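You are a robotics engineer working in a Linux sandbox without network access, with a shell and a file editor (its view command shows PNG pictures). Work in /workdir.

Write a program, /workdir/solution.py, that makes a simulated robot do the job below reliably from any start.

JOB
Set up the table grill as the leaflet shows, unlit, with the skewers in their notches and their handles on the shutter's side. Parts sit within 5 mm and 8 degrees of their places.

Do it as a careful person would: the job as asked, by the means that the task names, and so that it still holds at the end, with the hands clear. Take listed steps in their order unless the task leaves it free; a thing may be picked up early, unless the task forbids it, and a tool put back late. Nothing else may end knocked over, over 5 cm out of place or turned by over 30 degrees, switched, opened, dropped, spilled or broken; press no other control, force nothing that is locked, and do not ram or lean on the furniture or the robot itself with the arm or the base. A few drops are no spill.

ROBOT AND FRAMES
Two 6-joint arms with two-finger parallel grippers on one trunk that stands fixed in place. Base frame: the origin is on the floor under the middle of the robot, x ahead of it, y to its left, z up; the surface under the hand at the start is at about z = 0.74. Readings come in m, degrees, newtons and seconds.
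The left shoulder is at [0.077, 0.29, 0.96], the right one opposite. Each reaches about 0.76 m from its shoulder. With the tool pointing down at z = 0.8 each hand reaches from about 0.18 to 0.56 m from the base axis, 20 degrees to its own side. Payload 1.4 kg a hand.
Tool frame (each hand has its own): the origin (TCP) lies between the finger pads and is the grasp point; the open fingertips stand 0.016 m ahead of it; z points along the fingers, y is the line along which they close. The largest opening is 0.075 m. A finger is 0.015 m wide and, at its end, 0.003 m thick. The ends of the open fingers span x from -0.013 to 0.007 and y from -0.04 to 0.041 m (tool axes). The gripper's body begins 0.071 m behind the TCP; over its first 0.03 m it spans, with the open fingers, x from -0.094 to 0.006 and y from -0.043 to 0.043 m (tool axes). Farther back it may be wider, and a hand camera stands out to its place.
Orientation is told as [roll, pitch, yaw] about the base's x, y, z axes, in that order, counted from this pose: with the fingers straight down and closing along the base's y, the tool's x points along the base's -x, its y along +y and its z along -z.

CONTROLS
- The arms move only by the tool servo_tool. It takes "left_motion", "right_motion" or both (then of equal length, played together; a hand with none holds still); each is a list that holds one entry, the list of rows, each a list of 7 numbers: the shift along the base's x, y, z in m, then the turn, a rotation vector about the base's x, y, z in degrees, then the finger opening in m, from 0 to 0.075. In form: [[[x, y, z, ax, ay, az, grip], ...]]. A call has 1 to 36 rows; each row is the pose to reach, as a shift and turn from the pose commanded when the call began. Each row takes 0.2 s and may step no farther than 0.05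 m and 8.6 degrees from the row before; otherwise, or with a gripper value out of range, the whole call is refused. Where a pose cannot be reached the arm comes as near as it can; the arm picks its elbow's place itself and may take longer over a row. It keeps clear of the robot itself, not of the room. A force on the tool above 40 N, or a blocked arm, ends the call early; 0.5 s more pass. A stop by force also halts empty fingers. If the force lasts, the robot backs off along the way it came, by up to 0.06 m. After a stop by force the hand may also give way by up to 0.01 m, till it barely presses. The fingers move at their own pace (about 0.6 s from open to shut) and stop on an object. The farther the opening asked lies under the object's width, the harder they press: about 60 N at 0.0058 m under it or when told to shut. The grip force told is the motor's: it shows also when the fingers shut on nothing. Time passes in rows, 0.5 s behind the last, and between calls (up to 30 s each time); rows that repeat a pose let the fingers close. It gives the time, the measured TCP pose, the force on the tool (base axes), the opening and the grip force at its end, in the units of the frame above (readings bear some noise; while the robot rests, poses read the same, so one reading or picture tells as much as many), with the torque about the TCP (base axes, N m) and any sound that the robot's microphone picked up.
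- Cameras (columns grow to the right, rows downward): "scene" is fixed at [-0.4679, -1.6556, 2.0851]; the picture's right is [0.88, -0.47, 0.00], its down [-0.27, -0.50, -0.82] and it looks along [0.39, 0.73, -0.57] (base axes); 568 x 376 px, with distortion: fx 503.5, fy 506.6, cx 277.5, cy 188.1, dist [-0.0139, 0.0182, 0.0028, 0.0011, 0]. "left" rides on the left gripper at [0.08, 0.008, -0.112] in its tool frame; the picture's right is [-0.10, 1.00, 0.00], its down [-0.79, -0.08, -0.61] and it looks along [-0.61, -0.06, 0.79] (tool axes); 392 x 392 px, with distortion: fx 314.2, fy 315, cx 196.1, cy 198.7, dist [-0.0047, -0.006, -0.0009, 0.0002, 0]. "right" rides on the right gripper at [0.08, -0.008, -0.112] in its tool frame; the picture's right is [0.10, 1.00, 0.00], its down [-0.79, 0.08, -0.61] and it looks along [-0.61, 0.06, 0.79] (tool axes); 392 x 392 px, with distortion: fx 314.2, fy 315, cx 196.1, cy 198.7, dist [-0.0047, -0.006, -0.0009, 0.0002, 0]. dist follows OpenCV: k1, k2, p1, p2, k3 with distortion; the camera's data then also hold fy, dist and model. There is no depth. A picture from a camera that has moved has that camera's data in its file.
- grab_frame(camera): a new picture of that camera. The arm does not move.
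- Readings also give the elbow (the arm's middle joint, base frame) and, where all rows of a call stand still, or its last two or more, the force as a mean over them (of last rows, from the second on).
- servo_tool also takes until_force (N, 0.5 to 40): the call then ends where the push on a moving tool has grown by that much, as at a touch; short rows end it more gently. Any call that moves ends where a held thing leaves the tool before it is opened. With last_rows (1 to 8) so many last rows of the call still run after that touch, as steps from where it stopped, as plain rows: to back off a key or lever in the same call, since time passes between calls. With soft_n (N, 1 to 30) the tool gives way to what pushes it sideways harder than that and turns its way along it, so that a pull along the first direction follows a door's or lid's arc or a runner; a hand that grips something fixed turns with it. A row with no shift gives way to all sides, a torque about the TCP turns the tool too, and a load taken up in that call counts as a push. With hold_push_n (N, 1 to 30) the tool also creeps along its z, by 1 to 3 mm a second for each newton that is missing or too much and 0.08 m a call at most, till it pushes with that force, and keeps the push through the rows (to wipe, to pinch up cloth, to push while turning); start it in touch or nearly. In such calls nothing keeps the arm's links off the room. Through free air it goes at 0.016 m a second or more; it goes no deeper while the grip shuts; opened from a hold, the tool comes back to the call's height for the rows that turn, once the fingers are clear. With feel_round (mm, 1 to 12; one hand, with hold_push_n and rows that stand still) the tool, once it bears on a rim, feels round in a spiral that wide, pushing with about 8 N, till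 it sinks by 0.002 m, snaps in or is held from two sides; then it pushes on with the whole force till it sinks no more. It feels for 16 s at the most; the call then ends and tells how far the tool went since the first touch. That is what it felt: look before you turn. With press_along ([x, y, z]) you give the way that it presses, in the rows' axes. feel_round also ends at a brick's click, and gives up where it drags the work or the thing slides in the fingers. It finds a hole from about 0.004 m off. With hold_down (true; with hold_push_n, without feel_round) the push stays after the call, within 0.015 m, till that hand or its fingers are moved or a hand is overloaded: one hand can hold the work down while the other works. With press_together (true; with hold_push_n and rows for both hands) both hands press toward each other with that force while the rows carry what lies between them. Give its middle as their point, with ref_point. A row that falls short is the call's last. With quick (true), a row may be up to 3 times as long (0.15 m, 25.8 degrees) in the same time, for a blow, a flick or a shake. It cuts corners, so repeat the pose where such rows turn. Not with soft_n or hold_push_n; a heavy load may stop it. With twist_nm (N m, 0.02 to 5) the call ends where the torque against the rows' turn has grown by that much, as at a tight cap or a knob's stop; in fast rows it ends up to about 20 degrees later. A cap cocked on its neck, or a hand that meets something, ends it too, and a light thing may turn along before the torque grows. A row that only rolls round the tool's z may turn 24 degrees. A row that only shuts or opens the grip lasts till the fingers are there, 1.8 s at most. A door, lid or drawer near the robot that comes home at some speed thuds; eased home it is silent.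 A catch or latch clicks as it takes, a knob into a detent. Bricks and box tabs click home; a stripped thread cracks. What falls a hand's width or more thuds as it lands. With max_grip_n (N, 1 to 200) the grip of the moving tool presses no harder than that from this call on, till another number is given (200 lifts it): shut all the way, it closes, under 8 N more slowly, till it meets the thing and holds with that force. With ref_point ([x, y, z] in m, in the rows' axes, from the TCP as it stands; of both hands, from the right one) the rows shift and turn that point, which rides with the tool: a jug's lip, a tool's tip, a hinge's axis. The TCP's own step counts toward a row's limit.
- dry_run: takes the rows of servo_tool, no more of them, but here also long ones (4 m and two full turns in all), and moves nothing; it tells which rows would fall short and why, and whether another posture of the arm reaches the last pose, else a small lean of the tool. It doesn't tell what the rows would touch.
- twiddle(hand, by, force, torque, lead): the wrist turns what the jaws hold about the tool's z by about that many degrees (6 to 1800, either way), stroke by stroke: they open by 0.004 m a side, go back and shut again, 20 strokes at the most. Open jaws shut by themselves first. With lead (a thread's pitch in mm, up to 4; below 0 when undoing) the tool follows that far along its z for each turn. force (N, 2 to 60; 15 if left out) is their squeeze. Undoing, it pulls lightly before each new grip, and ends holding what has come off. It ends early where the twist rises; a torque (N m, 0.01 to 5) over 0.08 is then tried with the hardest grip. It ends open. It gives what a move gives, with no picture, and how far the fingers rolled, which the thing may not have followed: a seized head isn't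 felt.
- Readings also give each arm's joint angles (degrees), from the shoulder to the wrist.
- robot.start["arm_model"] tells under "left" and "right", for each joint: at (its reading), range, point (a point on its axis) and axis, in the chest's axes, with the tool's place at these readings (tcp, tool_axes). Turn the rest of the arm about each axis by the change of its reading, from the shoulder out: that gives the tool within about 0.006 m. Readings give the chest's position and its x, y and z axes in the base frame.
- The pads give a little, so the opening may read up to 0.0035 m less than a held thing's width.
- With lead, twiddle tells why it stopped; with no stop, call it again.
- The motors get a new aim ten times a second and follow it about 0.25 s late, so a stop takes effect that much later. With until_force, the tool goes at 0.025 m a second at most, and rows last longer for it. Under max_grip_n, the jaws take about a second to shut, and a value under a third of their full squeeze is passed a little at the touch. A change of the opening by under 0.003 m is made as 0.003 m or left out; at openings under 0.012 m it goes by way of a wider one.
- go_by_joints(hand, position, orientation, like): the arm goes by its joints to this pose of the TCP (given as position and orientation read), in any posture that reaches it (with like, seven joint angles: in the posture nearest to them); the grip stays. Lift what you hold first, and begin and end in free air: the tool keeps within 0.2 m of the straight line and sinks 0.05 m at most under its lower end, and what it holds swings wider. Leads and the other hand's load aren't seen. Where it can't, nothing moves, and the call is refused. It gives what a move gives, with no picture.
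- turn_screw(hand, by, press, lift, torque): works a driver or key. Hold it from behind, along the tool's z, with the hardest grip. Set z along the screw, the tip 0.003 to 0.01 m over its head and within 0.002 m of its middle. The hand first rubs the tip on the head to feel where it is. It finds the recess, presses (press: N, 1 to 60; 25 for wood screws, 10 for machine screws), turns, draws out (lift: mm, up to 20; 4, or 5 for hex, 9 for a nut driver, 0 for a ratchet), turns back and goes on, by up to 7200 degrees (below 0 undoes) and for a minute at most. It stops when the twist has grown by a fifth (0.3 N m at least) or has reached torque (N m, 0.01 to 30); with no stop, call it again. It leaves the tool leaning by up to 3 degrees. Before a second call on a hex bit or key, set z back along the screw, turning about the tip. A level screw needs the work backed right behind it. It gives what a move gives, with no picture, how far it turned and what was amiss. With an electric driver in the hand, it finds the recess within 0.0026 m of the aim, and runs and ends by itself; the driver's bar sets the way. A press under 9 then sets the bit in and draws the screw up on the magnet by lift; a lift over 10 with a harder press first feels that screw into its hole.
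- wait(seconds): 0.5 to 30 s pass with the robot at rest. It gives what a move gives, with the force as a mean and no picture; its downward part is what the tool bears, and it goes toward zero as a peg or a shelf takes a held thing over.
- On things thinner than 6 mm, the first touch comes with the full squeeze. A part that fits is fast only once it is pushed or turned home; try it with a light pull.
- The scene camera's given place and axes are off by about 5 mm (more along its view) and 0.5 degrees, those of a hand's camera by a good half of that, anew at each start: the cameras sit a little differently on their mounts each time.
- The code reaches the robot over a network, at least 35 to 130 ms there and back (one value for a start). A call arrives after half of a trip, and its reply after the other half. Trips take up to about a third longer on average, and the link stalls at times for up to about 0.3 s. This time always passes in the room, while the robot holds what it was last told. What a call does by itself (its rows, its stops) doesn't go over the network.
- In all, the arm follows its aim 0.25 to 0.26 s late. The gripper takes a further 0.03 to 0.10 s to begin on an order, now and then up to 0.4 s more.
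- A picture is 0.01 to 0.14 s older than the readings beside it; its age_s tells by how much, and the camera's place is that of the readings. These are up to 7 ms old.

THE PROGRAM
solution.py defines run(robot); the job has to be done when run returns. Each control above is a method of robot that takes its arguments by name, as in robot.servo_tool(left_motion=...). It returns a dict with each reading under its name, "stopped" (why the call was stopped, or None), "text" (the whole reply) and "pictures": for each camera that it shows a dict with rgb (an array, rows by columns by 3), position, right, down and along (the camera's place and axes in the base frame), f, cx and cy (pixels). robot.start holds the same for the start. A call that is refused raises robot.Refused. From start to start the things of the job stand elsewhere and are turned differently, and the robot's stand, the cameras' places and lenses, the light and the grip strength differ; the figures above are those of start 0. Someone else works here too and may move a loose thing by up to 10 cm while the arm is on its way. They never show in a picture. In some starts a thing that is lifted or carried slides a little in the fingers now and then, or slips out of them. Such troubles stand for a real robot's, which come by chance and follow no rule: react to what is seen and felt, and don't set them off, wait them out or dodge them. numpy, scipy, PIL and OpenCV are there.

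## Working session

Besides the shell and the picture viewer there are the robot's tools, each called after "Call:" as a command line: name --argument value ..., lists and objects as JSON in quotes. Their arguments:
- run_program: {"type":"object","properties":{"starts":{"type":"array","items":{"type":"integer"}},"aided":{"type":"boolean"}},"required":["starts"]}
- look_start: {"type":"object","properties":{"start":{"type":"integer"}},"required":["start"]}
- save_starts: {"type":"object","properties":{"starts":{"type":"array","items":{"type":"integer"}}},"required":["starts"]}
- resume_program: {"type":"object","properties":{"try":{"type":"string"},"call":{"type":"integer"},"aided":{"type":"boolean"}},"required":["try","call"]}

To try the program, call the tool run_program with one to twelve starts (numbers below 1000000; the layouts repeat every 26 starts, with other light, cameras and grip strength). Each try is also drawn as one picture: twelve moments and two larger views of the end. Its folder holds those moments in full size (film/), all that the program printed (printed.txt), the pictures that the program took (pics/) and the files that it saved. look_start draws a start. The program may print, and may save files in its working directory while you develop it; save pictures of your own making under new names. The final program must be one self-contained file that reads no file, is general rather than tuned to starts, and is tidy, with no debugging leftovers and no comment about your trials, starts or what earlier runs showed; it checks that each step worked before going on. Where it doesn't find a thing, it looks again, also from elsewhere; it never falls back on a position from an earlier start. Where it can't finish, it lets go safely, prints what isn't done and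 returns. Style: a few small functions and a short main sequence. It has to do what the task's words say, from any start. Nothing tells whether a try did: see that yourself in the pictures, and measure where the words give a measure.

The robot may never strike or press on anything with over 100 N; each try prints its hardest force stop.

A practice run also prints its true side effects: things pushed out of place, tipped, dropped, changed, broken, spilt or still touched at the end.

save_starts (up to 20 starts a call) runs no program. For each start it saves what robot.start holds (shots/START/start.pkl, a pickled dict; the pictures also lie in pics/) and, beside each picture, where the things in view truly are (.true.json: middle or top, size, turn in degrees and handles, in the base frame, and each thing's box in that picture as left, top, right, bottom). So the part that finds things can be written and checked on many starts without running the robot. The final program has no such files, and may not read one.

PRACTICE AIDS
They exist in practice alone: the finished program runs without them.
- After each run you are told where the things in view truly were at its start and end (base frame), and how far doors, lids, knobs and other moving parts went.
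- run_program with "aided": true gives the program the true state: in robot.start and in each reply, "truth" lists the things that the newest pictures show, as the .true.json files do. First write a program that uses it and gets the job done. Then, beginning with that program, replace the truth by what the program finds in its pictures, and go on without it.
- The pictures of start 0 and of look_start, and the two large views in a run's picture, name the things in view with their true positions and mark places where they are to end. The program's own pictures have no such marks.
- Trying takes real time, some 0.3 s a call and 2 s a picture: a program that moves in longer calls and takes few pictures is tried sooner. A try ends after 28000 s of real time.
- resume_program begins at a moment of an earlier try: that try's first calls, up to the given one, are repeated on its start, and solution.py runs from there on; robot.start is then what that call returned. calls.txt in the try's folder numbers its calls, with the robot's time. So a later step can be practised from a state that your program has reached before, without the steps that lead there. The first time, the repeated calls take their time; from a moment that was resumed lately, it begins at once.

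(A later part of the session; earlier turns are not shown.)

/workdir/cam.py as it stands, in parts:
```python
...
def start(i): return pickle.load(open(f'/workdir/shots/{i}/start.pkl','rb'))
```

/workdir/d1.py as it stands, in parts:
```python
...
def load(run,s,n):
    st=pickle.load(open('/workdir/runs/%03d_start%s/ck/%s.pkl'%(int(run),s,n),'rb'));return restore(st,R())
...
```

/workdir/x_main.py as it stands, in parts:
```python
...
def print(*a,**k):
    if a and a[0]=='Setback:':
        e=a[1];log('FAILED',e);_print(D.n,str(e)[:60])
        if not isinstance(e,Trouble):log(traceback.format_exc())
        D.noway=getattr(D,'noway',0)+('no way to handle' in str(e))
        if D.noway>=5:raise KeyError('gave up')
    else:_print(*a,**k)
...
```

```bash
cd /workdir && cat src/c_arm.py src/d_plan.py src/g_grip.py
```

```text
# ---------------------------------------------------------------- what is known, and how well

class Belief:
    """One Kalman filter over all small unknowns: the errors of the arms and cameras and of the things' places."""

    def __init__(self):
        self.values, self.spread = np.zeros(0), np.zeros((0, 0))

    def add(self, doubt):
        slots = slice(len(self.values), len(self.values) + len(doubt))
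        self.values, self.spread = np.r_[self.values, 0 * doubt], block_diag(self.spread, np.diag(doubt ** 2))
        return slots

    def fade(self, slots, doubt, keep=0.0):
        """Forgets some unknowns, wholly or in part."""
        self.values[slots] *= keep
        self.spread[slots] *= keep
        self.spread[:, slots] *= keep
        self.spread[slots, slots] += (1 - keep ** 2) * np.diag(doubt ** 2)

    def widen(self, slots, doubt):
        """Allows that some unknowns have changed."""
        self.spread[slots, slots] += np.diag(doubt ** 2)

    def expect(self, predict, noise):
        """A predicted pose, how its twist depends on the unknowns, and its covariance."""
        pose = predict(self.values)
        slopes = untwist(inv(pose) @ predict(self.values + 1e-6 * np.eye(len(self.values)))).T / 1e-6
        return pose, slopes, slopes @ self.spread @ slopes.T + np.diag(noise ** 2)

    def learn(self, predict, noise, seen, left):
        """Takes in that a picture moved the predicted pose to seen and cut its covariance down to left."""
        before = self.values
        _, slopes, spread = self.expect(predict, noise)
        gain = self.spread @ slopes.T @ inv(spread)
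        for _ in range(3):
            surprise = untwist(inv(predict(self.values)) @ seen) + slopes @ (self.values - before)
            self.values = before + gain @ surprise
        self.spread = self.spread - gain @ (spread - left) @ gain.T
        self.spread = (self.spread + self.spread.T) / 2


BELIEF = Belief()


class Frame:
    """A pose known roughly: a base pose, on a carrier if there is one, times a small unknown twist."""

    def __init__(self, base, doubt, carrier=None):
        self.slots, self.base, self.carrier = BELIEF.add(doubt), base, carrier

    def put(self, base, doubt, carrier=None):
        self.base, self.carrier = base, carrier
        BELIEF.fade(self.slots, doubt)

    def loosen(self, doubt):
        """Keeps the pose but allows that it has changed."""
        self.put(self.base @ twist(BELIEF.values[self.slots]), doubt, self.carrier)

    def pose_for(self, values):
        own = self.base @ twist(values[..., self.slots])
        return own if self.carrier is None else self.carrier.pose_for(values) @ own

    @property
    def pose(self):
        return self.pose_for(BELIEF.values)


class Thing(Frame):
    def __init__(self, kind, base, doubt, carrier=None):
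        super().__init__(base, doubt, carrier)
        self.kind, self.shape, self.origin = kind, SHAPES[kind], base
        self.corrections, self.inspected = 0, False

    @property
    def middle(self):
        return apply(self.pose, self.shape.middle[None])[0]


# ---------------------------------------------------------------- driving an arm

OFFSETS = np.array([1, 1.5, 1.5, 3, 3, 3]) * DEG  # how far the joints may be from their readings
DRIFT = six(0.8, 0.2)  # the part of the tool's error that changes from place to place
LEAST_BEND = 20 * DEG  # a straighter elbow makes the force reading run wild


class Arm:
    """One arm with its camera. Joint angles are those read; poses are the true ones as far as known."""

    def __init__(self, robot, side):
        self.robot, self.side, self.sign = robot, side, 1 if side == 'left' else -1
        self.foot = Frame(shift(0.06, 0.3 * self.sign, 0.96), six(5, 0.7))
        self.offsets, self.sag, self.drift = map(BELIEF.add, (OFFSETS, np.ones(3) * DEG, DRIFT))
        self.joints, self.aim, self.grip, self.held = np.zeros(6), None, OPEN, None
        self.note(robot.start)
        self.lens = robot.start['pictures'][side]
        self.camera = Frame(inv(self.reading) @ camera_pose(self.lens), six(3, 0.4), self)

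    def note(self, reply):
        self.reading = shift(*reply[self.side + '_position']) @ DOWN
        tilt = Rotation.from_euler('xyz', reply[self.side + '_orientation'], degrees=True)
        self.reading[:3, :3] = tilt.as_matrix() @ self.reading[:3, :3]
        joints = solve_joints(inv(self.foot.base) @ self.reading)
        BELIEF.fade(self.drift, DRIFT, 0.97 * np.exp(-norm(joints - self.joints) / 1.5))
        self.joints, self.width = joints, reply[self.side + '_gripper_width']
        self.force = np.array(reply[self.side + '_force'])

    def joint_errors(self, values, joints):
        lever = np.sin(np.cumsum(joints[..., 1:4], -1)) * (0.5, 0.5, 0.3)
        lever = np.cumsum(lever[..., ::-1], -1)[..., ::-1] - (0.7, 0.4, 0)
        return values[..., self.offsets] + (values[..., self.sag] * lever) @ np.eye(6)[1:4]

    def pose_for(self, values, joints=None):
        joints = self.joints if joints is None else joints
        tool = chain(joints + self.joint_errors(values, joints))[-1]
        return self.foot.pose_for(values) @ tool @ twist(values[..., self.drift])

    @property
    def pose(self):
        return self.pose_for(BELIEF.values)

    def joints_for(self, tools):
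        tools = inv(self.foot.pose) @ tools @ inv(twist(BELIEF.values[self.drift]))
        true = solve_joints(tools, LEAST_BEND + BELIEF.values[self.offsets][2])
        return true - self.joint_errors(BELIEF.values, true - self.joint_errors(BELIEF.values, true))

    def slack(self, tools):
        """How far the joints stay within their limits at these poses; below zero the arm cannot get there."""
        joints = self.joints_for(tools)
        return np.minimum(joints - LIMITS[0], LIMITS[1] - joints).min(-1)

    def play(self, path, pace=1.0, touch=False):
        """Follows a path of joint angles; pace 1 is the fastest.

        Counting from the reading makes up for the arm's lag. After a touch it counts from the aim, lest force builds up.
        """
        path, self.aim = np.vstack([self.joints if self.aim is None else self.aim, path]), None
        path = np.vstack([path[:1], *(np.linspace(a, b, int(norm(b - a) / 0.02) + 2)[1:] for a, b in zip(path, path[1:]))])
        poses = self.foot.base @ chain(path)[-1]
        steps = untwist(inv(poses[:-1]) @ poses[1:])
        effort = np.c_[norm(steps[:, :3], axis=1) / 0.04, norm(steps[:, 3:], axis=1) / (7 * DEG), abs(np.diff(path, axis=0)) / (9 * DEG)]
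        effort = np.r_[0, np.cumsum(effort.max(1))] / pace
        marks = np.linspace(0, effort[-1], int(effort[-1]) + 2)
        marks = np.r_[marks, marks[-1], marks[-1]]  # the last rows let the arm come to rest
        rows = self.foot.base @ chain(np.stack([np.interp(marks, effort, angles) for angles in path.T], 1))[-1]
        for first in range(0, len(rows) - 1, 36):
            self.send(rows[first], rows[first + 1:first + 37])
        self.aim = path[-1] if touch else None

    def send(self, start, poses, **options):
        turns = Rotation.from_matrix(poses[:, :3, :3] @ start[:3, :3].T).as_rotvec(degrees=True)
        rows = np.c_[poses[:, :3, 3] - start[:3, 3], turns, np.full(len(poses), self.grip)]
        try:
            reply = self.robot.servo_tool(**{self.side + '_motion': [rows.tolist()]}, **options)
        except self.robot.Refused as refusal:
            raise Trouble(refusal)
        self.note(reply)
        if reply['stopped']:
            raise Trouble(reply['stopped'])

    def move(self, *tools, pace=0.4, touch=False):
        """Straight moves from pose to pose; it tells by how far the tool fell short of the last."""
        self.play(self.joints_for(np.vstack([between(*leg) for leg in zip((self.pose, *tools), tools)])), pace, touch)
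        return norm((self.pose - tools[-1])[:3, 3])

    def set_grip(self, width, **options):
        self.grip = float(np.clip(width, 0, OPEN))
        self.send(np.eye(4), np.eye(4)[None], **options)

    def look(self):
        picture = self.robot.grab_frame(camera=self.side)['pictures'][self.side]
        self.joints = solve_joints(inv(self.foot.base) @ camera_pose(picture) @ inv(self.camera.base))
        return Shot(self, picture, unobstructed(picture, inv(self.pose) @ self.camera.pose, self.width))

    def find_fingertips(self, picture):
        """Tells where the camera truly sits from where it sees the fingers."""
        tips = Thing('hand', np.eye(4), six(0.1, 0.05), self)
        tips.shape = Shape(lumps=[piece / MM for piece in finger_pieces(self.width)[:2]], step=1)
        Shot(self, picture, np.ones(picture['rgb'].shape[:2], bool)).locate(tips)


class Shot(View):
    """A view together with the arm's posture when it was taken."""

    def __init__(self, arm, picture, free):
        super().__init__(picture, free)
        self.arm, self.joints = arm, arm.joints

    def eye_for(self, values):
        camera = self.arm.camera
        return self.arm.pose_for(values, self.joints) @ camera.base @ twist(values[..., camera.slots])

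    @property
    def eye(self):
        return self.eye_for(BELIEF.values)

    def sight(self, thing, others=(), pose=None):
        """What the others leave in view of a thing's outline, at its own pose or at another."""
        back = inv(self.eye)
        blockers = [(other.shape, back @ other.pose) for other in others if other is not thing]
        return Sight(self, thing.shape, back @ (thing.pose if pose is None else pose), blockers)

    def locate(self, thing, others=(), least=0.5, leeways=(), start=None):
        """The share of a thing's outline that can be laid on edges; if that is enough, the belief learns from it."""
        def predict(values):
            return inv(self.eye_for(values)) @ thing.pose_for(values)
        noise, sights = six(0.3, 0.1), [self.sight(thing, others)]
        pose, _, spread = BELIEF.expect(predict, noise)
        if start is None:
            move, left, share, leeway = fit_with_leeway(sights, spread, leeways if len(sights[0].points) > 20 else ())
        else:
            (move, left, share), leeway = fine_fit(sights, spread, untwist(inv(thing.pose) @ start)), np.zeros(6)
        share -= 0.1 * leeway.any()
        if share >= least:
            BELIEF.widen(thing.slots, leeway)
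            BELIEF.learn(predict, noise, pose @ twist(move), left)
        return share


# ---------------------------------------------------------------- finding a way

def hand_room(tools, widths, obstacles):
    """The clearance of the gripper at these poses and openings."""
    points, spreading, radii = hand_balls()
    return clearance(apply(tools, points + spreading * np.reshape(widths, (-1, 1, 1))), radii, obstacles)


def arm_room(arm, joints, obstacles):
    """The clearance of the gripper and of what it holds at these joint angles."""
    tools = arm.pose_for(BELIEF.values, joints)
    room = hand_room(tools, max(arm.width, arm.grip), obstacles)
    if arm.held:
        load = tools @ inv(arm.pose) @ arm.held.pose
        room = np.minimum(room, clearance(apply(load, arm.held.shape.skin), 0.0, obstacles))
    return room


def route(arm, goal, obstacles):
    """Joint angles that lead to the goal, well clear of everything but near both ends."""
    ends = np.array([arm.joints, goal])
    tools, end_room = arm.pose_for(BELIEF.values, ends), arm_room(arm, ends, obstacles)
    exits = arm.joints_for(np.vstack([shift(z=up) @ tools @ shift(z=-back) for up in (0, 0.03, 0.07, 0.12)
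                                      for back in (0, 0.03, 0.07)][1:]))
    for caution, count in itertools.product((1, 0.7, 0.5, 0.3), (80, 300)):
        def free(joints):
            away = norm(arm.pose_for(BELIEF.values, joints)[:, None, :3, 3] - tools[:, :3, 3], axis=-1)
            need = np.minimum((end_room - 0.3 * end_room.clip(0) - MM + 0.25 * caution * away).min(1), 0.025 * caution)
            return arm_room(arm, joints, obstacles) >= need
        nodes = ends[0] + RNG.uniform(-0.4, 1.4, (count, 1)).clip(0, 1) * (ends[1] - ends[0])
        nodes += RNG.uniform(0.03, 0.5, (count, 1)) * (RNG.normal(size=(count, 6)) * (0.6, 0.8, 1, 1, 1, 1) - np.eye(6)[1])
        nodes = np.vstack([exits, nodes]).clip(*LIMITS)
        way = shortest_way(np.vstack([ends, nodes[free(nodes)]]), free)
        if way is not None:
            return way
    raise Trouble('no free way for the %s arm' % arm.side)


def shortest_way(nodes, free):
    """The shortest chain of free straight moves from the first node to the second, if there is one."""
    costs = norm((nodes[:, None] - nodes) * (1, 1, 0.8, 0.5, 0.5, 0.3), axis=-1) + 0.1
    checked = set()
    for _ in range(300):
        before, way = dijkstra(costs, indices=1, return_predecessors=True)[1], [0]
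        while before[way[-1]] >= 0:
            way.append(before[way[-1]])
        if way[-1] != 1:
            return None
        for a, b in set(zip(way, way[1:])) - checked:
            if not free(np.linspace(nodes[a], nodes[b], int(costs[a, b] / 0.025) + 2)[1:-1]).all():
                costs[a, b] = costs[b, a] = 0
                break
            checked.add((a, b))
        else:
            return nodes[way[1:]]


def viewpoints(targets, near, far):
    """Many chance poses of the tool from which its camera looks at one of the targets, past the fingers."""
    targets = targets[RNG.integers(len(targets), size=4000)]
    yaw, tilt, lean = RNG.uniform((-110, -20, -25), (110, 40, 25), (len(targets), 3)).T * DEG
    spot = (0.08, 0, -0.112) + RNG.uniform(near, far, (len(targets), 1)) * (-np.sin(21 * DEG), 0, np.cos(21 * DEG))
    return shift(*targets.T) @ turn(Z, yaw) @ turn(Y, -tilt) @ turn(X, lean) @ DOWN @ shift(*-spot.T)


def in_sight(arm, tools, points, screens):
    """How large each point's surroundings would show from each pose of the tool; nought if behind a screen."""
    mount = inv(arm.pose) @ arm.camera.pose
    eyes, free = tools @ mount, unobstructed(arm.lens, mount, max(arm.width, arm.grip))
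    local = apply(inv(eyes), points)
    seen = lookup(free, project(arm.lens, local)) & (local[..., Z] > 0)
    load = [(arm.held.shape.cores, tools @ inv(arm.pose) @ arm.held.pose)] if arm.held else []
    for boxes, pose in screens + load:
        back, (rows, columns) = np.broadcast_to(inv(pose), tools.shape), np.nonzero(seen)
        seen[rows, columns] = ~hidden(apply(back, points)[rows, columns], (back @ eyes)[rows, :3, 3], boxes)
    return seen * 0.3 * (eyes[:, None, Z, 3] - points[:, Z]) / np.sum(local ** 2, -1)


def precision(arm, tools, thing, screens):
    """How well a shot from each pose of the tool would pin down a thing's pose, from nought to one."""
    points, ways, _ = thing.shape.outline((inv(thing.pose) @ shift(*thing.middle + (0, 0, 1)))[:3, 3])
    some = RNG.permutation(len(points))[:150]
    points, ways = apply(thing.pose, points[some]), ways[some] @ thing.pose[:3, :3].T
    sizes = in_sight(arm, tools, points, screens + [(thing.shape.cores, thing.pose)]).clip(0, 1.4)
    rays = points - (tools @ inv(arm.pose) @ arm.camera.pose)[:, None, :3, 3]
    normals = np.cross(rays, ways) * (sizes / norm(rays, axis=-1))[..., None]
    slopes = np.concatenate([normals, np.cross(points - thing.middle, normals) / 0.05], -1)
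    spread = inv(0.4 * np.swapaxes(slopes, 1, 2) @ slopes + 0.04 * np.eye(6))
    return (1 + np.trace(spread, axis1=1, axis2=2)) ** -0.5 * sizes.any(1)


# ---------------------------------------------------------------- choosing a grip

PAD = np.array([0.5, 0, 11]) * MM  # the spot on the fingers that is set on the part
# For each kind its grips: places along the part, height, roll and turn of the jaws, width between them, and a cost.
# The dearest are those for a part that has fallen over or is far away, and for a rail that serves as a rake.
GRIPS = {
    'shutter': [((0,), 41, 0, 0, 6, 0), ((0,), 36, 0, 90, 56, 4)],
    'pan': [((0,), 15, 0, 0, 5.4, 0), ((0,), 15, 0, 90, 36, 0.5)],
    'grate': [((0,), 16, 0, 0, 7.2, 0), ((0,), 16, 0, 90, 31, 0.5)],
    'charcoal': [((0,), 11, 0, 0, 25, 0), ((-24, 24), 11, 0, 0, 24, 0.6), ((-34, 34), 11, 0, 0, 22, 4)],
    'rail': [((0,), 16, 0, 0, 9, 0.3), ((-22, 22), 18, 0, 0, 9, 0), ((-66, 66), 12, 0, 0, 9, 6), ((-110, 110), 12, 0, 0, 9, 9)],
    'chicken': [((0,), 11.5, 0, 0, 28, 0), ((-23, 25), 11.5, 0, 0, 28, 0.7), ((0,), 10.5, -90, 0, 22, 3),
                ((-92, -78), 10.5, 0, 0, 9, 6)],
}
GRIPS['leek'] = GRIPS['chicken']
ROUND = ('charcoal', *SKEWERS)  # leaning jaws right other parts as they shut; these stay as they lie
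NEVER = 50  # the cost of what is not to be tried
BACK = 0.06  # how far before the grip the hand stops to look


Grips = namedtuple('Grips', 'spots holds widths costs awkward')


@lru_cache(maxsize=None)
def grips(kind):
    """Each grip's spot on the part, the tool's pose at that spot, the part's width there, and the grip's costs:
    at any rate, and for setting the part into the grill."""
    rows = [(x, z, roll, yaw + flip, lean, tilt, width, cost + (tilt / 40) ** 2 * (1 + (tilt < 0)) + (lean / 18) ** 2,
             (kind in SKEWERS) * (30 * (width < 25) + (max(abs(tilt) - 25, 0) / 10) ** 2 + (lean / 15) ** 2))
            for xs, z, roll, yaw, width, cost in GRIPS[kind] for x in xs for flip in (0, 180)
            for lean in (range(-40, 41, 10) if kind in ROUND else [0]) for tilt in range(-40, 56, 5)]
    x, z, roll, yaw, lean, tilt, *rest = (np.array(rows) * (MM, MM, DEG, DEG, DEG, DEG, MM, 1, 1)).T
    return Grips(shift(x, 0, z) @ turn(X, roll) @ turn(Z, yaw), turn(X, lean) @ turn(Y, -tilt) @ DOWN @ shift(*-PAD), *rest)


@lru_cache(maxsize=None)
def releases(kind, in_grill):
    """Poses in which a part may be let go, seen from its place, and their costs."""
    if kind == 'shutter':
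        lean, depth = np.array([(6, 14), (9, 12), (12, 9), (15, 7), (18, 5)]).T
        poses = shift(0, 4.7 * MM, (28.4 - depth) * MM) @ turn(X, lean * DEG) @ shift(y=-3 * MM)
        return poses, (lean / 12) ** 2
    if kind == 'rail' and in_grill:
        lean, depth = combinations(np.arange(-12, 25, 4), (7, 10))
        depth = np.minimum(depth, 70 / (abs(lean) + 1)) * MM
        poses = shift(z=13.4 * MM - depth / 2) @ turn(X, lean * DEG) @ shift(z=-depth / 2)
        return poses, (lean / 8) ** 2 + 0.7 * (depth < 8 * MM)
    most, ease = (32, 16) if kind in SKEWERS else (12, 9 if kind == 'charcoal' else 5)
    lean, drop = combinations(np.linspace(-most, most, 7 + 4 * (kind in SKEWERS)), np.array((1, 4, 8, 13, 20)) - 2 * (kind == 'charcoal'))
    shape = SHAPES[kind]
    poses = shift(y=-shape.middle[Z] * lean * DEG * (kind == 'charcoal')) @ shape.rolled(lean * DEG)  # it rolls back as it settles
    sunk = 0 if kind in SKEWERS and in_grill else -shape.lowest(poses)
    return shift(z=drop * MM + sunk) @ poses, (lean / ease) ** 2 + (drop / 6) ** 2


class Stop:
    """The ways to have the hand at one end of a carry; in the table of their costs, rows are grips and columns variants.

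    For rows and columns, ways gives the tool's poses, where it comes from, its openings and further costs.
    Reach and clearance are checked only for the ways that come into question.
    """

    def __init__(self, arm, part, pose, costs, ways, obstacles, wanted):
        self.arm, self.part, self.pose, self.ways, self.obstacles, self.wanted = arm, part, pose, ways, obstacles, wanted
        self.costs, self.checked, self.least = np.float32(costs), np.zeros(costs.shape, bool), costs.min(1)

    def best(self, grip):
        """The tool's pose, where it comes from and its opening, in the grip's cheapest variant."""
        return [values[0] for values in self.ways([grip], [self.costs[grip].argmin()])[:3]]

    def check(self, totals):
        """Whether the best way has been checked, given each grip's cost for the whole carry; if not, more ways are."""
        if self.checked[totals.argmin(), self.costs[totals.argmin()].argmin()]:
            return True
        ranks = np.where(self.checked, np.inf, self.costs + np.float32(totals - self.least)[:, None]).ravel()
        count = min(48 + self.checked.sum() // 3, 1500, np.sum(~self.checked))
        batch = np.unravel_index(np.argpartition(ranks, count - 1)[:count], self.costs.shape)
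        tools, approaches, openings, costs = self.ways(*batch)
        slack, room = self.arm.slack(tools) / DEG, np.full(count, self.wanted)
        for share in np.linspace(0, 1, 8) ** 2:
            good = np.flatnonzero((slack > 0) & (room > self.wanted - 5 * MM))
            poses = shift(*share * approaches[good].T) @ tools[good]
            room[good] = np.minimum(room[good], hand_room(poses, openings[good], self.obstacles) - (self.arm.slack(poses) < 0))
        lack = (self.wanted - room) / (5 * MM)
        self.costs[batch] += np.where((slack > 0) & (lack < 1), costs + (1 - slack / 8).clip(0) ** 2 + 4 * lack ** 2, NEVER)
        self.checked[batch], self.least = True, self.costs.min(1)
        return False


def pick_stop(bench, arm, part, pose):
    """Ways to take a part that lies at the pose, with jaws that may come askew or leaning."""
    spots, holds, widths, costs, _ = grips(part.kind)
    leans, skews = ([0], range(-50, 51, 10)) if part.kind in ROUND else (range(-24, 25, 8), range(-20, 21, 10))
    cramped = part.kind == 'charcoal' and part.carrier is not None  # in the grill, a narrow or shallow grip may be the only one
    lean, skew, spare, short = combinations(leans, *[(skews, (8, 16), [0]), ((-10, 0, 10), (5, 8), (0, 4, 7))][cramped])
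    slants, failed = turn(Z, skew * DEG) @ turn(X, lean * DEG), inv(np.reshape(bench.failed_grips, (-1, 1, 4, 4)))
    floor = part.shape.lowest(pose) + min(4 * MM, abs(pose[Z, :3]) @ part.shape.size / 5)  # how low the tips may go

    def ways(rows, columns):
        tools = pose @ spots[rows] @ slants[columns] @ holds[rows] @ shift(z=-short[columns] * MM)
        openings = (widths[rows] / np.cos(skew * DEG)[columns] + (spare + 0.4 * abs(skew))[columns] * MM).clip(0, OPEN)
        downward = np.stack(np.broadcast_arrays(5.5 * MM, openings / 2 + 2.5 * MM, TIP), -1) * abs(tools[:, Z, :3])
        rise = (floor - tools[:, Z, 3] + downward.sum(-1)).clip(0, np.minimum(widths[rows] / 5, 5 * MM + widths[rows] / 50))
        tools = shift(z=rise) @ tools
        alike = sum(np.exp(-norm(untwist(back @ tools) / six(25, 20), axis=-1) ** 2) for back in failed)
        return tools, -BACK * tools[:, :3, Z], openings, (rise / (4 * MM)) ** 2 + 2 * alike
    costs = costs[:, None] + (lean / 12) ** 2 + (skew / 12) ** 2 + 0.3 * (spare < 16) + (spare < 8) + (short / 4) ** 2
    return Stop(arm, part, pose, costs, ways, bench.obstacles(arm, part) + [(Shape(part.shape.cores / MM), pose)], (5.5 - cramped) * MM)


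def load_stop(bench, arm, part, place, poses, approaches, spares, costs):
    """Ways to bring a part to one of the poses: as it is held, or else in each of its grips. The grill is the stop's frame."""
    if part is arm.held:
        holds, widths, extra = (inv(part.pose) @ arm.pose)[None], np.array([arm.width + 1.5 * MM]), np.zeros(1)
    else:
        spots, holds, widths, _, extra = grips(part.kind)
        holds, extra = spots @ holds, extra * (place[Z, 3] > TABLE + 0.01)

    def ways(rows, columns):
        return poses[columns] @ holds[rows], approaches[columns], widths[rows] + spares[columns], 0
    return Stop(arm, part, inv(bench.grill.pose) @ place, extra[:, None] + costs, ways, bench.obstacles(arm, part), 4 * MM)


def place_stop(bench, arm, part, place):
    """Ways to let a part go at a place."""
    poses, costs = releases(part.kind, place[Z, 3] > TABLE + 0.01)
    if part is arm.held and part.kind in ROUND:  # it may have swivelled between the pads
        pitch = np.array((0, -1, 1, -2, 2))[:, None] * 4 * DEG
        poses, costs = np.vstack(shift(z=0.04 * abs(pitch)) @ turn(Y, pitch) @ poses), np.ravel(costs + (pitch / (4 * DEG)) ** 2)
    if part.kind not in SKEWERS:
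        poses, costs = np.vstack([poses, poses @ turn(Z, np.pi)]), np.r_[costs, costs]
    poses, spares = place @ np.vstack([poses, poses]), np.repeat((4, 10), len(poses)) * MM
    slant = {'shutter': 1, 'charcoal': 0.5}.get(part.kind, 0)
    rises = (slant * poses[:, :3, Z] + (0, 0, 1 - slant)) * np.maximum(TABLE + 0.115 - poses[:, Z, 3], 0.03)[:, None]
    return load_stop(bench, arm, part, place, poses, rises, spares, np.r_[costs + (2 if part.kind in SKEWERS else 0.4), costs])


def cheapest(plans, limit=NEVER):
    """The cheapest plan's cost, its first carry and the grip for that. A plan is a list of carries, a carry of stops."""
    while True:
        totals = [[sum(stop.least for stop in carry) for carry in plan] for plan in plans]
        costs = [sum(map(np.min, total)) + 4 * (len(total) - 1) for total in totals]
        best = np.argmin(costs)
        if costs[best] >= NEVER == limit:
            raise Trouble('no way to handle the %s' % plans[0][0][0].part.kind)
        if costs[best] >= limit:
            return np.inf, None, None
        if all([stop.check(total) for carry, total in zip(plans[best], totals[best]) for stop in carry]):
            return costs[best], plans[best][0], totals[best][0].argmin()
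```

```bash
cd /workdir && cat src/f_bench.py && cat x_dbg.py x_main.py d1.py ed.py
```

```text
# ---------------------------------------------------------------- the robot at its work place

PARKED = np.array([0, -25, 95, 84, 0, 0]) * DEG
KIT = ['leaflet', 'platter', 'holder', 'pan'] + 2 * ['grate', 'rail', 'leek'] + 3 * ['chicken'] + 4 * ['charcoal']
# How closely each kind comes to rest at its place.
RESTING = {
    'shutter': six((0.9, 0.8, 0.3), (1.5, 0.3, 0.8)),
    'pan': six((1.5, 1.5, 0.3), (0.3, 0.3, 0.7)),
    'grate': six((1.5, 1, 0.3), (0.3, 0.3, 1)),
    'charcoal': six((7, 7, 0.01), (0.01, 0.01, 9)),
    'rail': six((2, 0.5, 0.3), (2, 0.2, 0.3)),
    'chicken': six((2, 1, 0.5), (5, 0.4, 0.7)),
}
RESTING['leek'] = RESTING['chicken']


def lying(pose):
    """The doubt, in its own axes, about a thing that rests on something level and whose pose is known roughly."""
    up = pose[Z, :3] ** 2
    return six(5 - 4.7 * up, 0.3 + 4.7 * up)


LYING = lying(np.eye(4))


class Bench:
    """Both arms and all the things that they have found."""

    def __init__(self, robot):
        self.arms = [Arm(robot, side) for side in ('left', 'right')]
        self.grill, self.site, self.things, self.failed_grips, self.dropped = None, None, [], [], set()
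        for arm in self.arms:
            arm.find_fingertips(arm.lens)

    def obstacles(self, arm, without=None):
        fixed = [(SHAPES['trunk'], np.eye(4)), (SHAPES['shoulders'], np.eye(4))]
        fixed += [(SHAPES['hand'], other.pose_for(BELIEF.values, PARKED)) for other in self.arms if other is not arm]
        if not self.grill:
            return fixed + [(SHAPES['unknown'], np.eye(4))]
        site = self.grill.pose if self.site is None else self.site
        fixed += [(SHAPES['grill'], self.grill.pose), (SHAPES['beyond'], site)] + [(SHAPES['unsurveyed'], site)] * (not self.things)
        return fixed + [(thing.shape, thing.pose) for thing in self.things if thing not in (without, arm.held)]

    def screens(self):
        """What hides the table from the cameras."""
        return [(SHAPES['trunk'].boxes, shift(0.012)), (self.grill.shape.bounds[None], self.grill.pose)]

    def nearest_arm(self, thing):
        return min(self.arms, key=lambda arm: norm(thing.middle - arm.foot.base[:3, 3]))

    def go(self, arm, joints):
        """Takes an arm to these joint angles, once the other one is out of the way."""
        for other in self.arms:
            if other is not arm and norm(other.joints - PARKED) > 0.1:
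                other.play(route(other, PARKED, self.obstacles(other)))
        arm.play(route(arm, joints, self.obstacles(arm)), 0.7 if arm.held else 1.0)

    def best_look(self, arm, tools, worth):
        """A shot from that one of the tool's poses which is worth most; None if none is worth anything."""
        joints = arm.joints_for(tools[arm.slack(tools) > 3 * DEG][:350])
        joints = joints[arm_room(arm, joints, self.obstacles(arm)) > 0.022]
        if len(joints):
            ranks = worth(arm.pose_for(BELIEF.values, joints)) * np.exp(-0.06 * norm(joints - arm.joints, axis=1))
            if ranks.max() > 0:
                self.go(arm, joints[ranks.argmax()])
                return arm.look()

    def look_at(self, arm, thing, distances=(0.15, 0.33), near=None, unlike=()):
        """A telling shot of a thing: from close to the tool's pose near, if given, and from other sides than unlike."""
        if near is None:
            tools = viewpoints(thing.middle + RNG.normal(size=(50, 3)) * (0.02, 0.02, 0), *distances)
        else:
            moves = RNG.uniform((-1, -1, 0, -1, -1, -1), 1, (350, 6)) * six((90, 90, 100), 20) * RNG.uniform(size=(350, 1))
            tools = shift(*near[:3, 3]) @ twist(moves) @ shift(*-near[:3, 3]) @ near
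        screens = [(SHAPES['trunk'].boxes, np.eye(4))] + [(other.shape.cores, other.pose) for other in [self.grill]
                                                          if other is not thing]

        def worth(tools):
            away = 0 if near is None else norm(untwist(inv(near) @ tools) / six(200, 60), axis=1)
            eyes = (tools @ inv(arm.pose) @ arm.camera.pose)[:, :3, 3]
            apart = np.prod([np.minimum(norm(eyes - shot.eye[:3, 3], axis=1), 0.13) for shot in unlike], 0)
            return precision(arm, tools, thing, screens) * np.exp(-away) * apart
        shot = self.best_look(arm, tools, worth)
        if not shot:
            raise Trouble('no way to look at the %s' % thing.kind)
        return shot

    def sight(self, shot, thing, pose=None):
        return shot.sight(thing, [self.grill] + self.things, pose)

    def locate(self, shot, thing, least=0.5, leeways=()):
        return shot.locate(thing, [self.grill] + self.things, least, leeways) >= least

    def check_grill(self, shot):
        """Refines the grill's place and the arm's calibration; tells whether the shot agrees with them."""
        count = len(self.sight(shot, self.grill).points)
        return count < 60 or self.locate(shot, self.grill, 0.6, [LYING] * (count > 200)) or count < 200

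    def find_grill(self):
        """Makes sure of the grill's place; searches for it if it is not there."""
        arm = max(self.arms, key=lambda arm: norm(arm.joints - PARKED))
        if self.grill and any(self.locate(self.look_at(arm, self.grill, (0.25, 0.45)), self.grill, 0.68, [LYING]) for _ in range(2)):
            return
        known, self.grill = self.grill, None
        grill = known or Thing('grill', np.eye(4), LYING)
        for attempt in range(12):
            arm = self.arms[attempt % 3 == 1]
            spot = np.array([(0.5, 0.1, 0.82), (0.5, -0.05, 0.82), (0.42, 0.35, 0.82)][attempt % 3])
            area = spot + RNG.normal(size=(60, 3)) * (0.06, 0.1, 0)
            shot = self.best_look(arm, viewpoints(spot + RNG.normal(size=(50, 3)) * 0.03, 0.27, 0.42), lambda tools: np.sqrt(
                in_sight(arm, tools, area, [])).mean(1) * (abs(tools[:, Y, 3]) < 0.34))
            if shot and self.recognise_grill(shot, grill):
                self.site = grill.pose if self.site is None else self.site
                return
        self.grill = known
        raise Trouble('the grill was not found')

    def recognise_grill(self, shot, grill):
        """Whether the shot shows the grill and closer looks bear it out."""
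        spread = np.diag(six((20, 20, 12), (3, 3, 5)) ** 2)
        guesses = [(*fit([shot.sight(grill, pose=pose)], spread), pose) for _, pose in grill_guesses(shot)]
        move, _, share, pose = max(guesses, key=lambda guess: guess[2])
        pose, before = pose @ twist(move), (grill.base, BELIEF.values.copy(), BELIEF.spread.copy())
        grill.put(shift(*pose[:2, 3], TABLE) @ turn(Z, np.arctan2(pose[Y, X], pose[X, X])), six((50, 50, 0.1), (0.1, 0.1, 20)))
        if share >= 0.7 and len(shot.sight(grill).points) > 600 and shot.locate(grill, least=0.7, start=pose) >= 0.7:
            self.grill = grill
            if all(self.locate(self.look_at(shot.arm, grill, (0.22, 0.4)), grill, 0.68) for _ in range(2)):
                return True
        self.grill, (grill.base, BELIEF.values, BELIEF.spread) = None, before
        return False

    def calibrate(self, arm):
        """The last of two shots of the grill that agree; while they do not, the arm's errors are learnt afresh."""
        for _ in range(4):
            before = BELIEF.values.copy(), BELIEF.spread.copy()
            if all(self.locate(shot := self.look_at(arm, self.grill, (0.22, 0.45)), self.grill, 0.68) for _ in range(2)):
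                return shot
            BELIEF.values, BELIEF.spread = before
            BELIEF.fade(arm.offsets, OFFSETS)
        raise Trouble('the %s camera does not see the grill where it is' % arm.side)

    def survey(self, wanted):
        """Looks over the whole work place until the wanted kinds of things are found there."""
        x, y = combinations(np.arange(-0.46, 0.41, 0.025), np.arange(-0.26, 0.29, 0.025))
        spots, shots = apply(self.site, np.c_[x, y, np.full(len(x), 0.01)])[(y < 0.21) | (x < -0.25)], []
        spots = spots[box_distance(apply(inv(self.grill.pose), spots), self.grill.shape.bounds[None])[:, 0] > 0.015]
        for enough in (0.55, 0.75, 0.9):
            seen = np.zeros(len(spots))
            for arm in sorted(self.arms, key=lambda arm: -norm(arm.joints - PARKED)):
                self.sweep(arm, spots, seen, enough, shots)
            found = detect(shots, self.site, wanted, self.screens())
            if len(found) == len(wanted):
                break
        return found, shots

    def sweep(self, arm, spots, seen, enough, shots):
        """Takes shots until the arm's side of the spots has been seen well enough."""
        mine = norm(spots - arm.foot.base[:3, 3], axis=1) < norm(spots - arm.foot.base[:3, 3] * (1, -1, 1), axis=1) + 0.04

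        def gain(tools):
            return (in_sight(arm, tools, spots[mine], self.screens()).clip(0, enough) - seen[mine]).clip(0).sum(1) - 1.5
        if not any(shot.arm is arm for shot in shots) and mine.sum() > 20:
            shots.append(self.calibrate(arm))
        for _ in range(10):
            open_spots = spots[mine & (seen < enough)]
            shot = len(open_spots) and self.best_look(arm, viewpoints(open_spots, 0.24, 0.44), gain)
            if not shot:
                return
            if self.check_grill(shot):
                np.maximum(seen, in_sight(arm, arm.pose[None], spots, self.screens())[0], out=seen)
                shots.append(shot)

    def find_ends(self, rail):
        """A rail looks alike from notch to notch; it lies where most of it fits a shot of its whole length."""
        shot, poses = self.look_at(self.nearest_arm(rail), rail, (0.3, 0.45)), rail.pose @ shift(np.arange(-5, 6) * 22 * MM)
        self.check_grill(shot)
        sights = [self.sight(shot, rail, pose) for pose in poses]
        moves, _, shares = zip(*(fit([sight], np.diag(LYING ** 2)) for sight in sights))
        best = np.argmax([len(sight.points) * (share - 0.5) for sight, share in zip(sights, shares)])
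        log('  ends', best - 5, s6(twist(moves[best])), np.array([len(sight.points) * (share - 0.5) for sight, share in zip(sights, shares)]).round())
        if shares[best] > 0.6 and abs(moves[best][X] + (best - 5) * 22 * MM) > 0.01:
            rail.put(poses[best] @ shift(moves[best][X]), LYING)
            self.locate(shot, rail)

    def find_things(self):
        """Finds all that lies on the table, afresh. The shutter stands in its holder, unless it was dropped and lies flat."""
        kept = [thing for thing in self.things if thing.carrier is self.grill or thing.kind == 'leaflet']
        wanted = Counter(KIT + ['shutter'] * ('shutter' in self.dropped)) - Counter(thing.kind for thing in kept)
        found, shots = self.survey(list(wanted.elements()))
        self.things = list(kept)
        for kind, pose, _ in found:
            if kind in (*SKEWERS, 'shutter') and any(covers(*other[:2], pose[None, :3, 3]) for other in found if other[0] == 'platter'):
                pose = shift(z=4 * MM) @ pose
            if kind == 'shutter':  # the edge that faces the robot is taken for its top
                pose = pose @ turn(Z, np.pi * (pose[X, Y] < 0)) @ shift(0, 22.5 * MM, 3 * MM) @ turn(X, 90 * DEG)
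            self.things.append(Thing(kind, pose @ turn(X, -30 * DEG * (kind == 'leaflet')), lying(pose)))
        for thing in self.things[len(kept):]:
            if thing.kind != 'leaflet':
                self.locate(max(shots, key=lambda shot: len(shot.sight(thing, [self.grill]).points) / norm(
                    shot.eye[:3, 3] - thing.middle) ** 0.5), thing, 0.55)
            if thing.kind == 'rail':
                self.find_ends(thing)
        if not any(thing.kind == 'shutter' for thing in self.things):
            self.things += [Thing('shutter', shift(z=4 * MM), RESTING['shutter'], thing) for thing in self.things
                            if thing.kind == 'holder']
# ---- debugging harness (not part of the final program)
import pickle,time,os,traceback,sys
from PIL import Image,ImageDraw
np.set_printoptions(precision=1,suppress=True,linewidth=200)
KIND={'ash pan':'pan','fire grate':'grate','charcoal stick':'charcoal','vent shutter':'shutter','skewer rail':'rail','chicken skewer':'chicken','leek skewer':'leek','clay table grill':'grill','shutter holder':'holder','skewer platter':'platter'}
class D: n=0;truth=[];bench=None;t0=time.time();c0=time.process_time();f=None;last=None;rec=[]
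def log(*a):
    D.f=D.f or open('log.txt','w');print('[%d]'%D.n,*a,file=D.f,flush=True)
class Spy:
    def __init__(s,r):s.r=r;s.start=r.start;s.Refused=r.Refused
    def __getattr__(s,k):
        def f(**a):
            r=getattr(s.r,k)(**a);D.n+=1;D.last=r
            D.rec.append((a,{q:v for q,v in r.items() if q not in('pictures','text')}))
            if k=='grab_frame':
                D.truth=r.get('truth',[])
                for t in D.truth:
                    if KIND.get(t['name'])=='grill':D.G=shift(*t['centre'])@turn(Z,t['yaw']*DEG)@shift(0,5.45*MM,-.05)
            if r.get('stopped'):log('STOPPED',r['stopped'])
            for l in r.get('text','').split('\n'):
                if any(w in l for w in('sound','thud','click','heard')):log('TEXT',l[:200])
            return r
        return f
D.G=None
def s6(T):v=untwist(T)/six(1,1);return '(%.1f %.1f %.1f|%.1f %.1f %.1f)'%tuple(v)
def overlay(shot,thing):
    if not hasattr(shot,'im'):shot.im=Image.fromarray(shot.picture['rgb']).resize((784,784),Image.BICUBIC);shot.n=D.n
    b=D.bench;s=shot.sight(thing,[b.grill]+b.things if b and b.grill else []);px=project(shot.picture,apply(s.pose,s.points))
    d=ImageDraw.Draw(shot.im)
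    for u,v in px*2+0.5:d.rectangle((u-.5,v-.5,u+.5,v+.5),fill=(0,255,0) if thing.kind!='grill' else (255,0,255))
    os.makedirs('ov',exist_ok=True);shot.im.save('ov/%03d.jpg'%shot.n,quality=88)
    return len(px)
def true_of(th):
    """the nearest true thing of that kind: its middle in the true grill's frame, and its record"""
    b=D.bench
    if D.G is None or not b.grill:return None
    m=apply(inv(b.grill.pose),th.middle[None])[0]
    tr=[(apply(inv(D.G),np.array([t['centre']]))[0],t) for t in D.truth if KIND.get(t['name'])==th.kind]
    return min(tr,key=lambda p:norm(p[0]-m)) if tr else None
def err(th):
    t=true_of(th)
    if t is None:return ''
    if th.kind=='grill':return (th.pose-D.G)[:3,3]*1000
    return '%s tilt %d'%((apply(inv(D.bench.grill.pose),th.middle[None])[0]-t[0])*1000,t[1]['tilt'])
def off_place(p,t):
    k=KIND[t['name']];d,pl=min(((p-apply(pl,SHAPES[k].middle[None])[0],pl) for kk,pl in STEPS if kk==k),key=lambda d:norm(d[0]))
    if k=='grate':d=d+pl[:3,3]*(1.5/57.5,0,0)
    return d*1000,(t['yaw']-np.arctan2(D.G[Y,X],D.G[X,X])/DEG+90)%180-90,t['tilt']
def truly(th):
    t=true_of(th)
    return '' if t is None else 'TRUE %s yaw %.0f tilt %.0f'%off_place(*t)
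_fit=fit
def fit(*a):
    r=_fit(*a);D.shares.append(r[2]);return r
D.shares=[]
_locate=Shot.locate
def locate(shot,thing,others=(),least=0.5,*a,**k):
    before=inv(shot.eye)@thing.pose;D.shares=[]
    share=_locate(shot,thing,others,least,*a,**k)
    if thing.kind!='hand':
        n=overlay(shot,thing);after=inv(shot.eye)@thing.pose
        log('  loc',shot.arm.side[0],thing.kind,'/'.join('%.2f'%s+'*'*int(min(abs(s-share),abs(s-share-.1))<1e-9 and len(D.shares)>1) for s in D.shares),n,'moved',s6(inv(before)@after),'vs truth',err(thing))
    return share
Shot.locate=locate
_fwl=fit_with_leeway
def fit_with_leeway(sights,sp,lee,jumps=(),method=None):
    D.shares=[];D.sights=sights
    def m(*b):
        r=(fit_charcoal if method is fit_charcoal else _fit)(*b);D.shares.append(r[2]);return r
    return _fwl(sights,sp,lee,jumps,m)
_inspect=inspect
def inspect(bench,arm,part):
    try:_inspect(bench,arm,part)
    finally:
        for s in D.sights:
            if s.shape is part.shape:overlay(s.view,part)
        log('  inspected',part.kind,'/'.join('%.2f'%s for s in D.shares),'err',err(part),truly(part))
_let_go=let_go
def let_go(bench,arm,place,opening,rise):
    part=arm.held;log('  before release',truly(part))
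    if D.G is not None and part.kind=='charcoal':
        arm.set_grip(opening);arm.robot.grab_frame(camera=arm.side);log('  opened',truly(part))
    return _let_go(bench,arm,place,opening,rise)
def verdict(robot):
    """true offsets of what shows at the end"""
    seen={}
    for c in('scene','left','right'):
        robot.grab_frame(camera=c)
        for t in D.truth:seen[t['name'],tuple(t['centre'])]=t
    out=[]
    for t in seen.values():
        if KIND.get(t['name']) in dict(STEPS):
            d,yaw,tilt=off_place(apply(inv(D.G),np.array([t['centre']]))[0],t);log('END',KIND[t['name']],d,'yaw %.0f tilt %.0f'%(yaw,tilt))
            out.append('%s %.1f'%(KIND[t['name']][:4],norm(d))+(' %d/%d'%(yaw,tilt) if max(abs(yaw),tilt)>4 else ''))
    print(len(out),'seen;',', '.join(sorted(o for o in out if float(o.split()[1])>3 or '/' in o)))
def traced(owner,name,after=None):
    f=getattr(owner,name) if owner else globals()[name]
    def g(*a,**k):
        t=time.process_time()
        try:r=f(*a,**k)
        except Trouble as e:
            if not getattr(e,'told',0):log('TROUBLE in',name,':',e);e.told=1
            raise
        if after:after(r,time.process_time()-t,*a,**k)
        return r
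    if owner:setattr(owner,name,g)
    else:globals()[name]=g
traced(Arm,'move',lambda r,t,arm,*a,**k:log('  move miss(base)',(arm.pose-a[-1])[:3,3]*1000,'rot',untwist(inv(a[-1])@arm.pose)[3:]/DEG,'F',arm.force))
traced(Arm,'set_grip',lambda r,t,arm,w,**k:log('  grip %.1f -> %.1f'%(w*1000,arm.width*1000)))
traced(Bench,'go',lambda r,t,b,arm,j:log('  go',arm.side[0],j/DEG,'miss',(arm.joints-j)/DEG,'%.1fs'%t))
traced(None,'cheapest',lambda r,t,*a,**k:log('  cheapest %.1f %.1fs'%(r[0],t)))
traced(Bench,'find_things',lambda r,t,b:log('things',Counter(t.kind for t in b.things),'%.0fs'%t))
_init=Bench.__init__
def init(b,robot):D.bench=b;_init(b,robot)
Bench.__init__=init
_stroke=stroke
def stroke(bench,arm,part,goals):
    _stroke(bench,arm,part,goals);log('  pushed ->',s6(part.pose),'err',err(part),'rail',s6(inv(arm.pose)@arm.held.pose))
def checkpoint(extra=None):
    b=D.bench;rs=[a.robot for a in b.arms]
    for a in b.arms:a.robot=None
    ids={id(o):i for i,o in enumerate(b.arms+[b.grill]+b.things)}
    def fr(f):return (f.slots,f.base,ids.get(id(f.carrier)))
    st=dict(site=b.site,n=D.n,v=BELIEF.values,s=BELIEF.spread,rng=RNG.bit_generator.state,extra=extra,things=[(t.kind,fr(t)) for t in [b.grill]+b.things],
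        arms=[dict(camera=fr(a.camera),held=ids.get(id(a.held)),**{k:getattr(a,k) for k in('joints','grip','width','reading','lens')}) for a in b.arms])
    os.makedirs('ck',exist_ok=True);pickle.dump(st,open('ck/%d.pkl'%D.n,'wb'))
    for a,r in zip(b.arms,rs):a.robot=r
    log('CHECKPOINT',extra,'cpu %.0f wall %.0f'%(time.process_time()-D.c0,time.time()-D.t0))
def restore(st,robot):
    b=Bench.__new__(Bench);D.bench=b;D.n=st['n']
    if robot is not None:robot.start=dict(robot.start,pictures={s:a['lens'] for s,a in zip(('left','right'),st['arms'])})
    b.arms=[Arm(robot,s) for s in('left','right')];b.failed_grips=[];b.dropped=set();b.site=st.get('site')
    T=[Thing(k,np.eye(4),LYING) for k,_ in st['things']];b.grill,b.things=T[0],T[1:];objs=b.arms+T
    def fr(f,v):f.slots,f.base,f.carrier=v[0],v[1],None if v[2] is None else objs[v[2]]
    for t,(_,v) in zip(T,st['things']):fr(t,v);t.inspected=True
    for a,s in zip(b.arms,st['arms']):
        fr(a.camera,s['camera']);a.held=None if s['held'] is None else objs[s['held']]
        for k in('joints','grip','width','reading','lens'):setattr(a,k,s[k])
    BELIEF.values,BELIEF.spread=st['v'],st['s'];RNG.bit_generator.state=st['rng']
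    return b
_run,_advance=run,advance
def advance(bench,steps):
    if D.n>1100:raise KeyError('gave up')
    checkpoint(len(steps));D.carries=getattr(D,'carries',0)+1;_advance(bench,steps)
_print=print
def print(*a,**k):
    if a and a[0]=='Setback:':
        e=a[1];log('FAILED',e);_print(D.n,str(e)[:60])
        if not isinstance(e,Trouble):log(traceback.format_exc())
        D.noway=getattr(D,'noway',0)+('no way to handle' in str(e))
        if D.noway>=5:raise KeyError('gave up')
    else:_print(*a,**k)
def run(robot):
    robot=Spy(robot)
    try:
        try:_run(robot)
        except KeyError as e:
            if 'gave up' not in str(e):raise
            finish(D.bench)
        print('left',len(pending(D.bench)),'carries',D.carries)
        if D.G is not None:verdict(robot)
    except Exception:
        log(traceback.format_exc());print(traceback.format_exc().splitlines()[-1])
    pickle.dump(D.rec,open('rec.pkl','wb'))
import sys,glob
exec(open('/workdir/core.py').read());exec(open('/workdir/x_dbg.py').read())
def log(*a):print(*a)
from cam import start
class R:
    start=start(0)
def load(run,s,n):
    st=pickle.load(open('/workdir/runs/%03d_start%s/ck/%s.pkl'%(int(run),s,n),'rb'));return restore(st,R())
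if __name__=='__main__':
    b=load(*sys.argv[1:4]);kind,place=pending(b)[0];print(kind,s6(place))
    parts=[p for p in b.things if p.kind==kind and not seated(p)]
    for p in parts:
        print(s6(p.pose),s6(inv(b.grill.pose)@p.pose),'hard',hardship(b,p))
        for a in b.arms:print('  pick',a.side,cheapest([[(pick_stop(b,a,p,p.pose),)]],45)[0])
    for a in b.arms:print('  place',a.side,cheapest([[(place_stop(b,a,parts[0],b.grill.pose@place),)]],45)[0])
def sub(f,*pairs):
    f=f if f.startswith('x_') or f.startswith('t') else 'src/'+f.removesuffix('.py')+'.py'
    s=open(f).read()
    for a,b in zip(pairs[::2],pairs[1::2]):
        assert s.count(a)==1,(f,a,s.count(a));s=s.replace(a,b)
    open(f,'w').write(s)
def cut(f,a,b,new):
    f=f if f.startswith('x_') or f.startswith('t') else 'src/'+f.removesuffix('.py')+'.py'
    s=open(f).read();assert s.count(a)==1,(f,a,s.count(a));i=s.index(a);j=s.index(b,i+1) if b else len(s)
    open(f,'w').write(s[:i]+new+s[j:])
```

```bash
cd /workdir && grep -n "LIMITS" src/*.py | head; sed -n '/^def chain/,/^# ---/p' src/a_geo.py | head -70; python - <<'E'
import pickle
s=pickle.load(open('/workdir/shots/0/start.pkl','rb')) if __import__('os').path.exists('/workdir/shots/0/start.pkl') else None
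for j in s['arm_model']['left']['joints'] if 'joints' in s['arm_model']['left'] else []:print(j)
print(s['arm_model']['left'].keys())
E
```

```text
src/a_geo.py:257:LIMITS = np.array([(-135, -70, 37, -86, -75, -116), (135, 116, 165, 86, 75, 116)]) * DEG
src/c_arm.py:132:        return np.minimum(joints - LIMITS[0], LIMITS[1] - joints).min(-1)
src/d_plan.py:34:        nodes = np.vstack([exits, nodes]).clip(*LIMITS)
def chain(joints):
    """The frames of the six joints and of the tool, seen from the arm's foot."""
    frames = [np.eye(4)]
    for i, (offset, axis) in enumerate(LINKS):
        frames.append(frames[-1] @ shift(*offset) @ turn(axis, joints[..., i]))
    return frames[1:] + [frames[-1] @ FLANGE]


def solve_joints(tool, least_bend=0.0):
    """The joint angles for tool poses seen from the arm's foot; the elbow keeps the least bend if the arm is too short."""
    upper, fore, bend, link = 0.264, np.hypot(0.06, 0.245), np.arctan2(0.06, 0.245), 0.0739
    wrist = (tool @ inv(FLANGE))[..., :3, 3]
    heading = np.arctan2(wrist[..., Y], wrist[..., X])
    hand = turn(Z, -heading) @ tool
    pitch = np.arctan2(hand[..., X, Z], hand[..., Z, Z]) % (2 * np.pi)
    out = np.hypot(wrist[..., X], wrist[..., Y]) - 0.02 - link * np.sin(pitch)
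    up = wrist[..., Z] - link * np.cos(pitch)
    cosine = np.clip((out ** 2 + up ** 2 - upper ** 2 - fore ** 2) / (2 * upper * fore), -1, np.cos(least_bend))
    elbow = np.arccos(cosine)
    shoulder = np.arctan2(out, up) - np.arctan2(fore * np.sin(elbow), upper + fore * cosine)
    return np.stack([heading, shoulder, elbow + bend, pitch - shoulder - elbow - bend,
                     -np.arcsin(hand[..., Y, Z].clip(-1, 1)), np.arctan2(hand[..., Y, X], hand[..., Y, Y])], -1)


def finger_pieces(width):
    """The corners of the convex pieces of both fingers, those at the tips first."""
    return [np.array([(x, side * (width / 2 + y), z) for z, *spans in FINGER[i:i + 2]
                      for x in spans[:2] for y in spans[2:]]) for i in range(len(FINGER) - 1) for side in (-1, 1)]


@lru_cache(maxsize=None)
def hand_balls():
    """Points that cover the shut gripper and its camera in the tool's frame, how they move as it opens, and radii."""
    balls = []
    for z, side in itertools.product(np.r_[16:-30:-4, -34:-72:-9] * MM, (-1, 1)):
        x0, x1, y0, y1 = (np.interp(-z, -FINGER[:, 0], column) for column in FINGER[:, 1:].T)
        balls += [(x, side * y1, z, side / 2, 0) for x in np.linspace(x0, x1, int((x1 - x0) / 0.018) + 2)]
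        balls += [(x, side * y0, z, side / 2, 0) for x in (x0, x1)]
    balls += [(x, y, -0.079, 0, 0.009) for x in np.linspace(-0.086, -0.002, 7) for y in (-0.036, 0, 0.036)]
    balls += [(-0.044, 0, -0.11, 0, 0.035), (-0.044, 0, -0.166, 0, 0.05), (0.087, 0, -0.122, 0, 0.021)]
    balls = np.array(balls + [(x, 0, -0.118, 0, 0.008) for x in (0, 0.02, 0.04, 0.06)])
    return balls[:, :3], balls[:, 3:4] * (0, 1, 0), balls[:, 4]
dict_keys(['at', 'range', 'point', 'axis', 'slides', 'tcp', 'tool_axes'])
```

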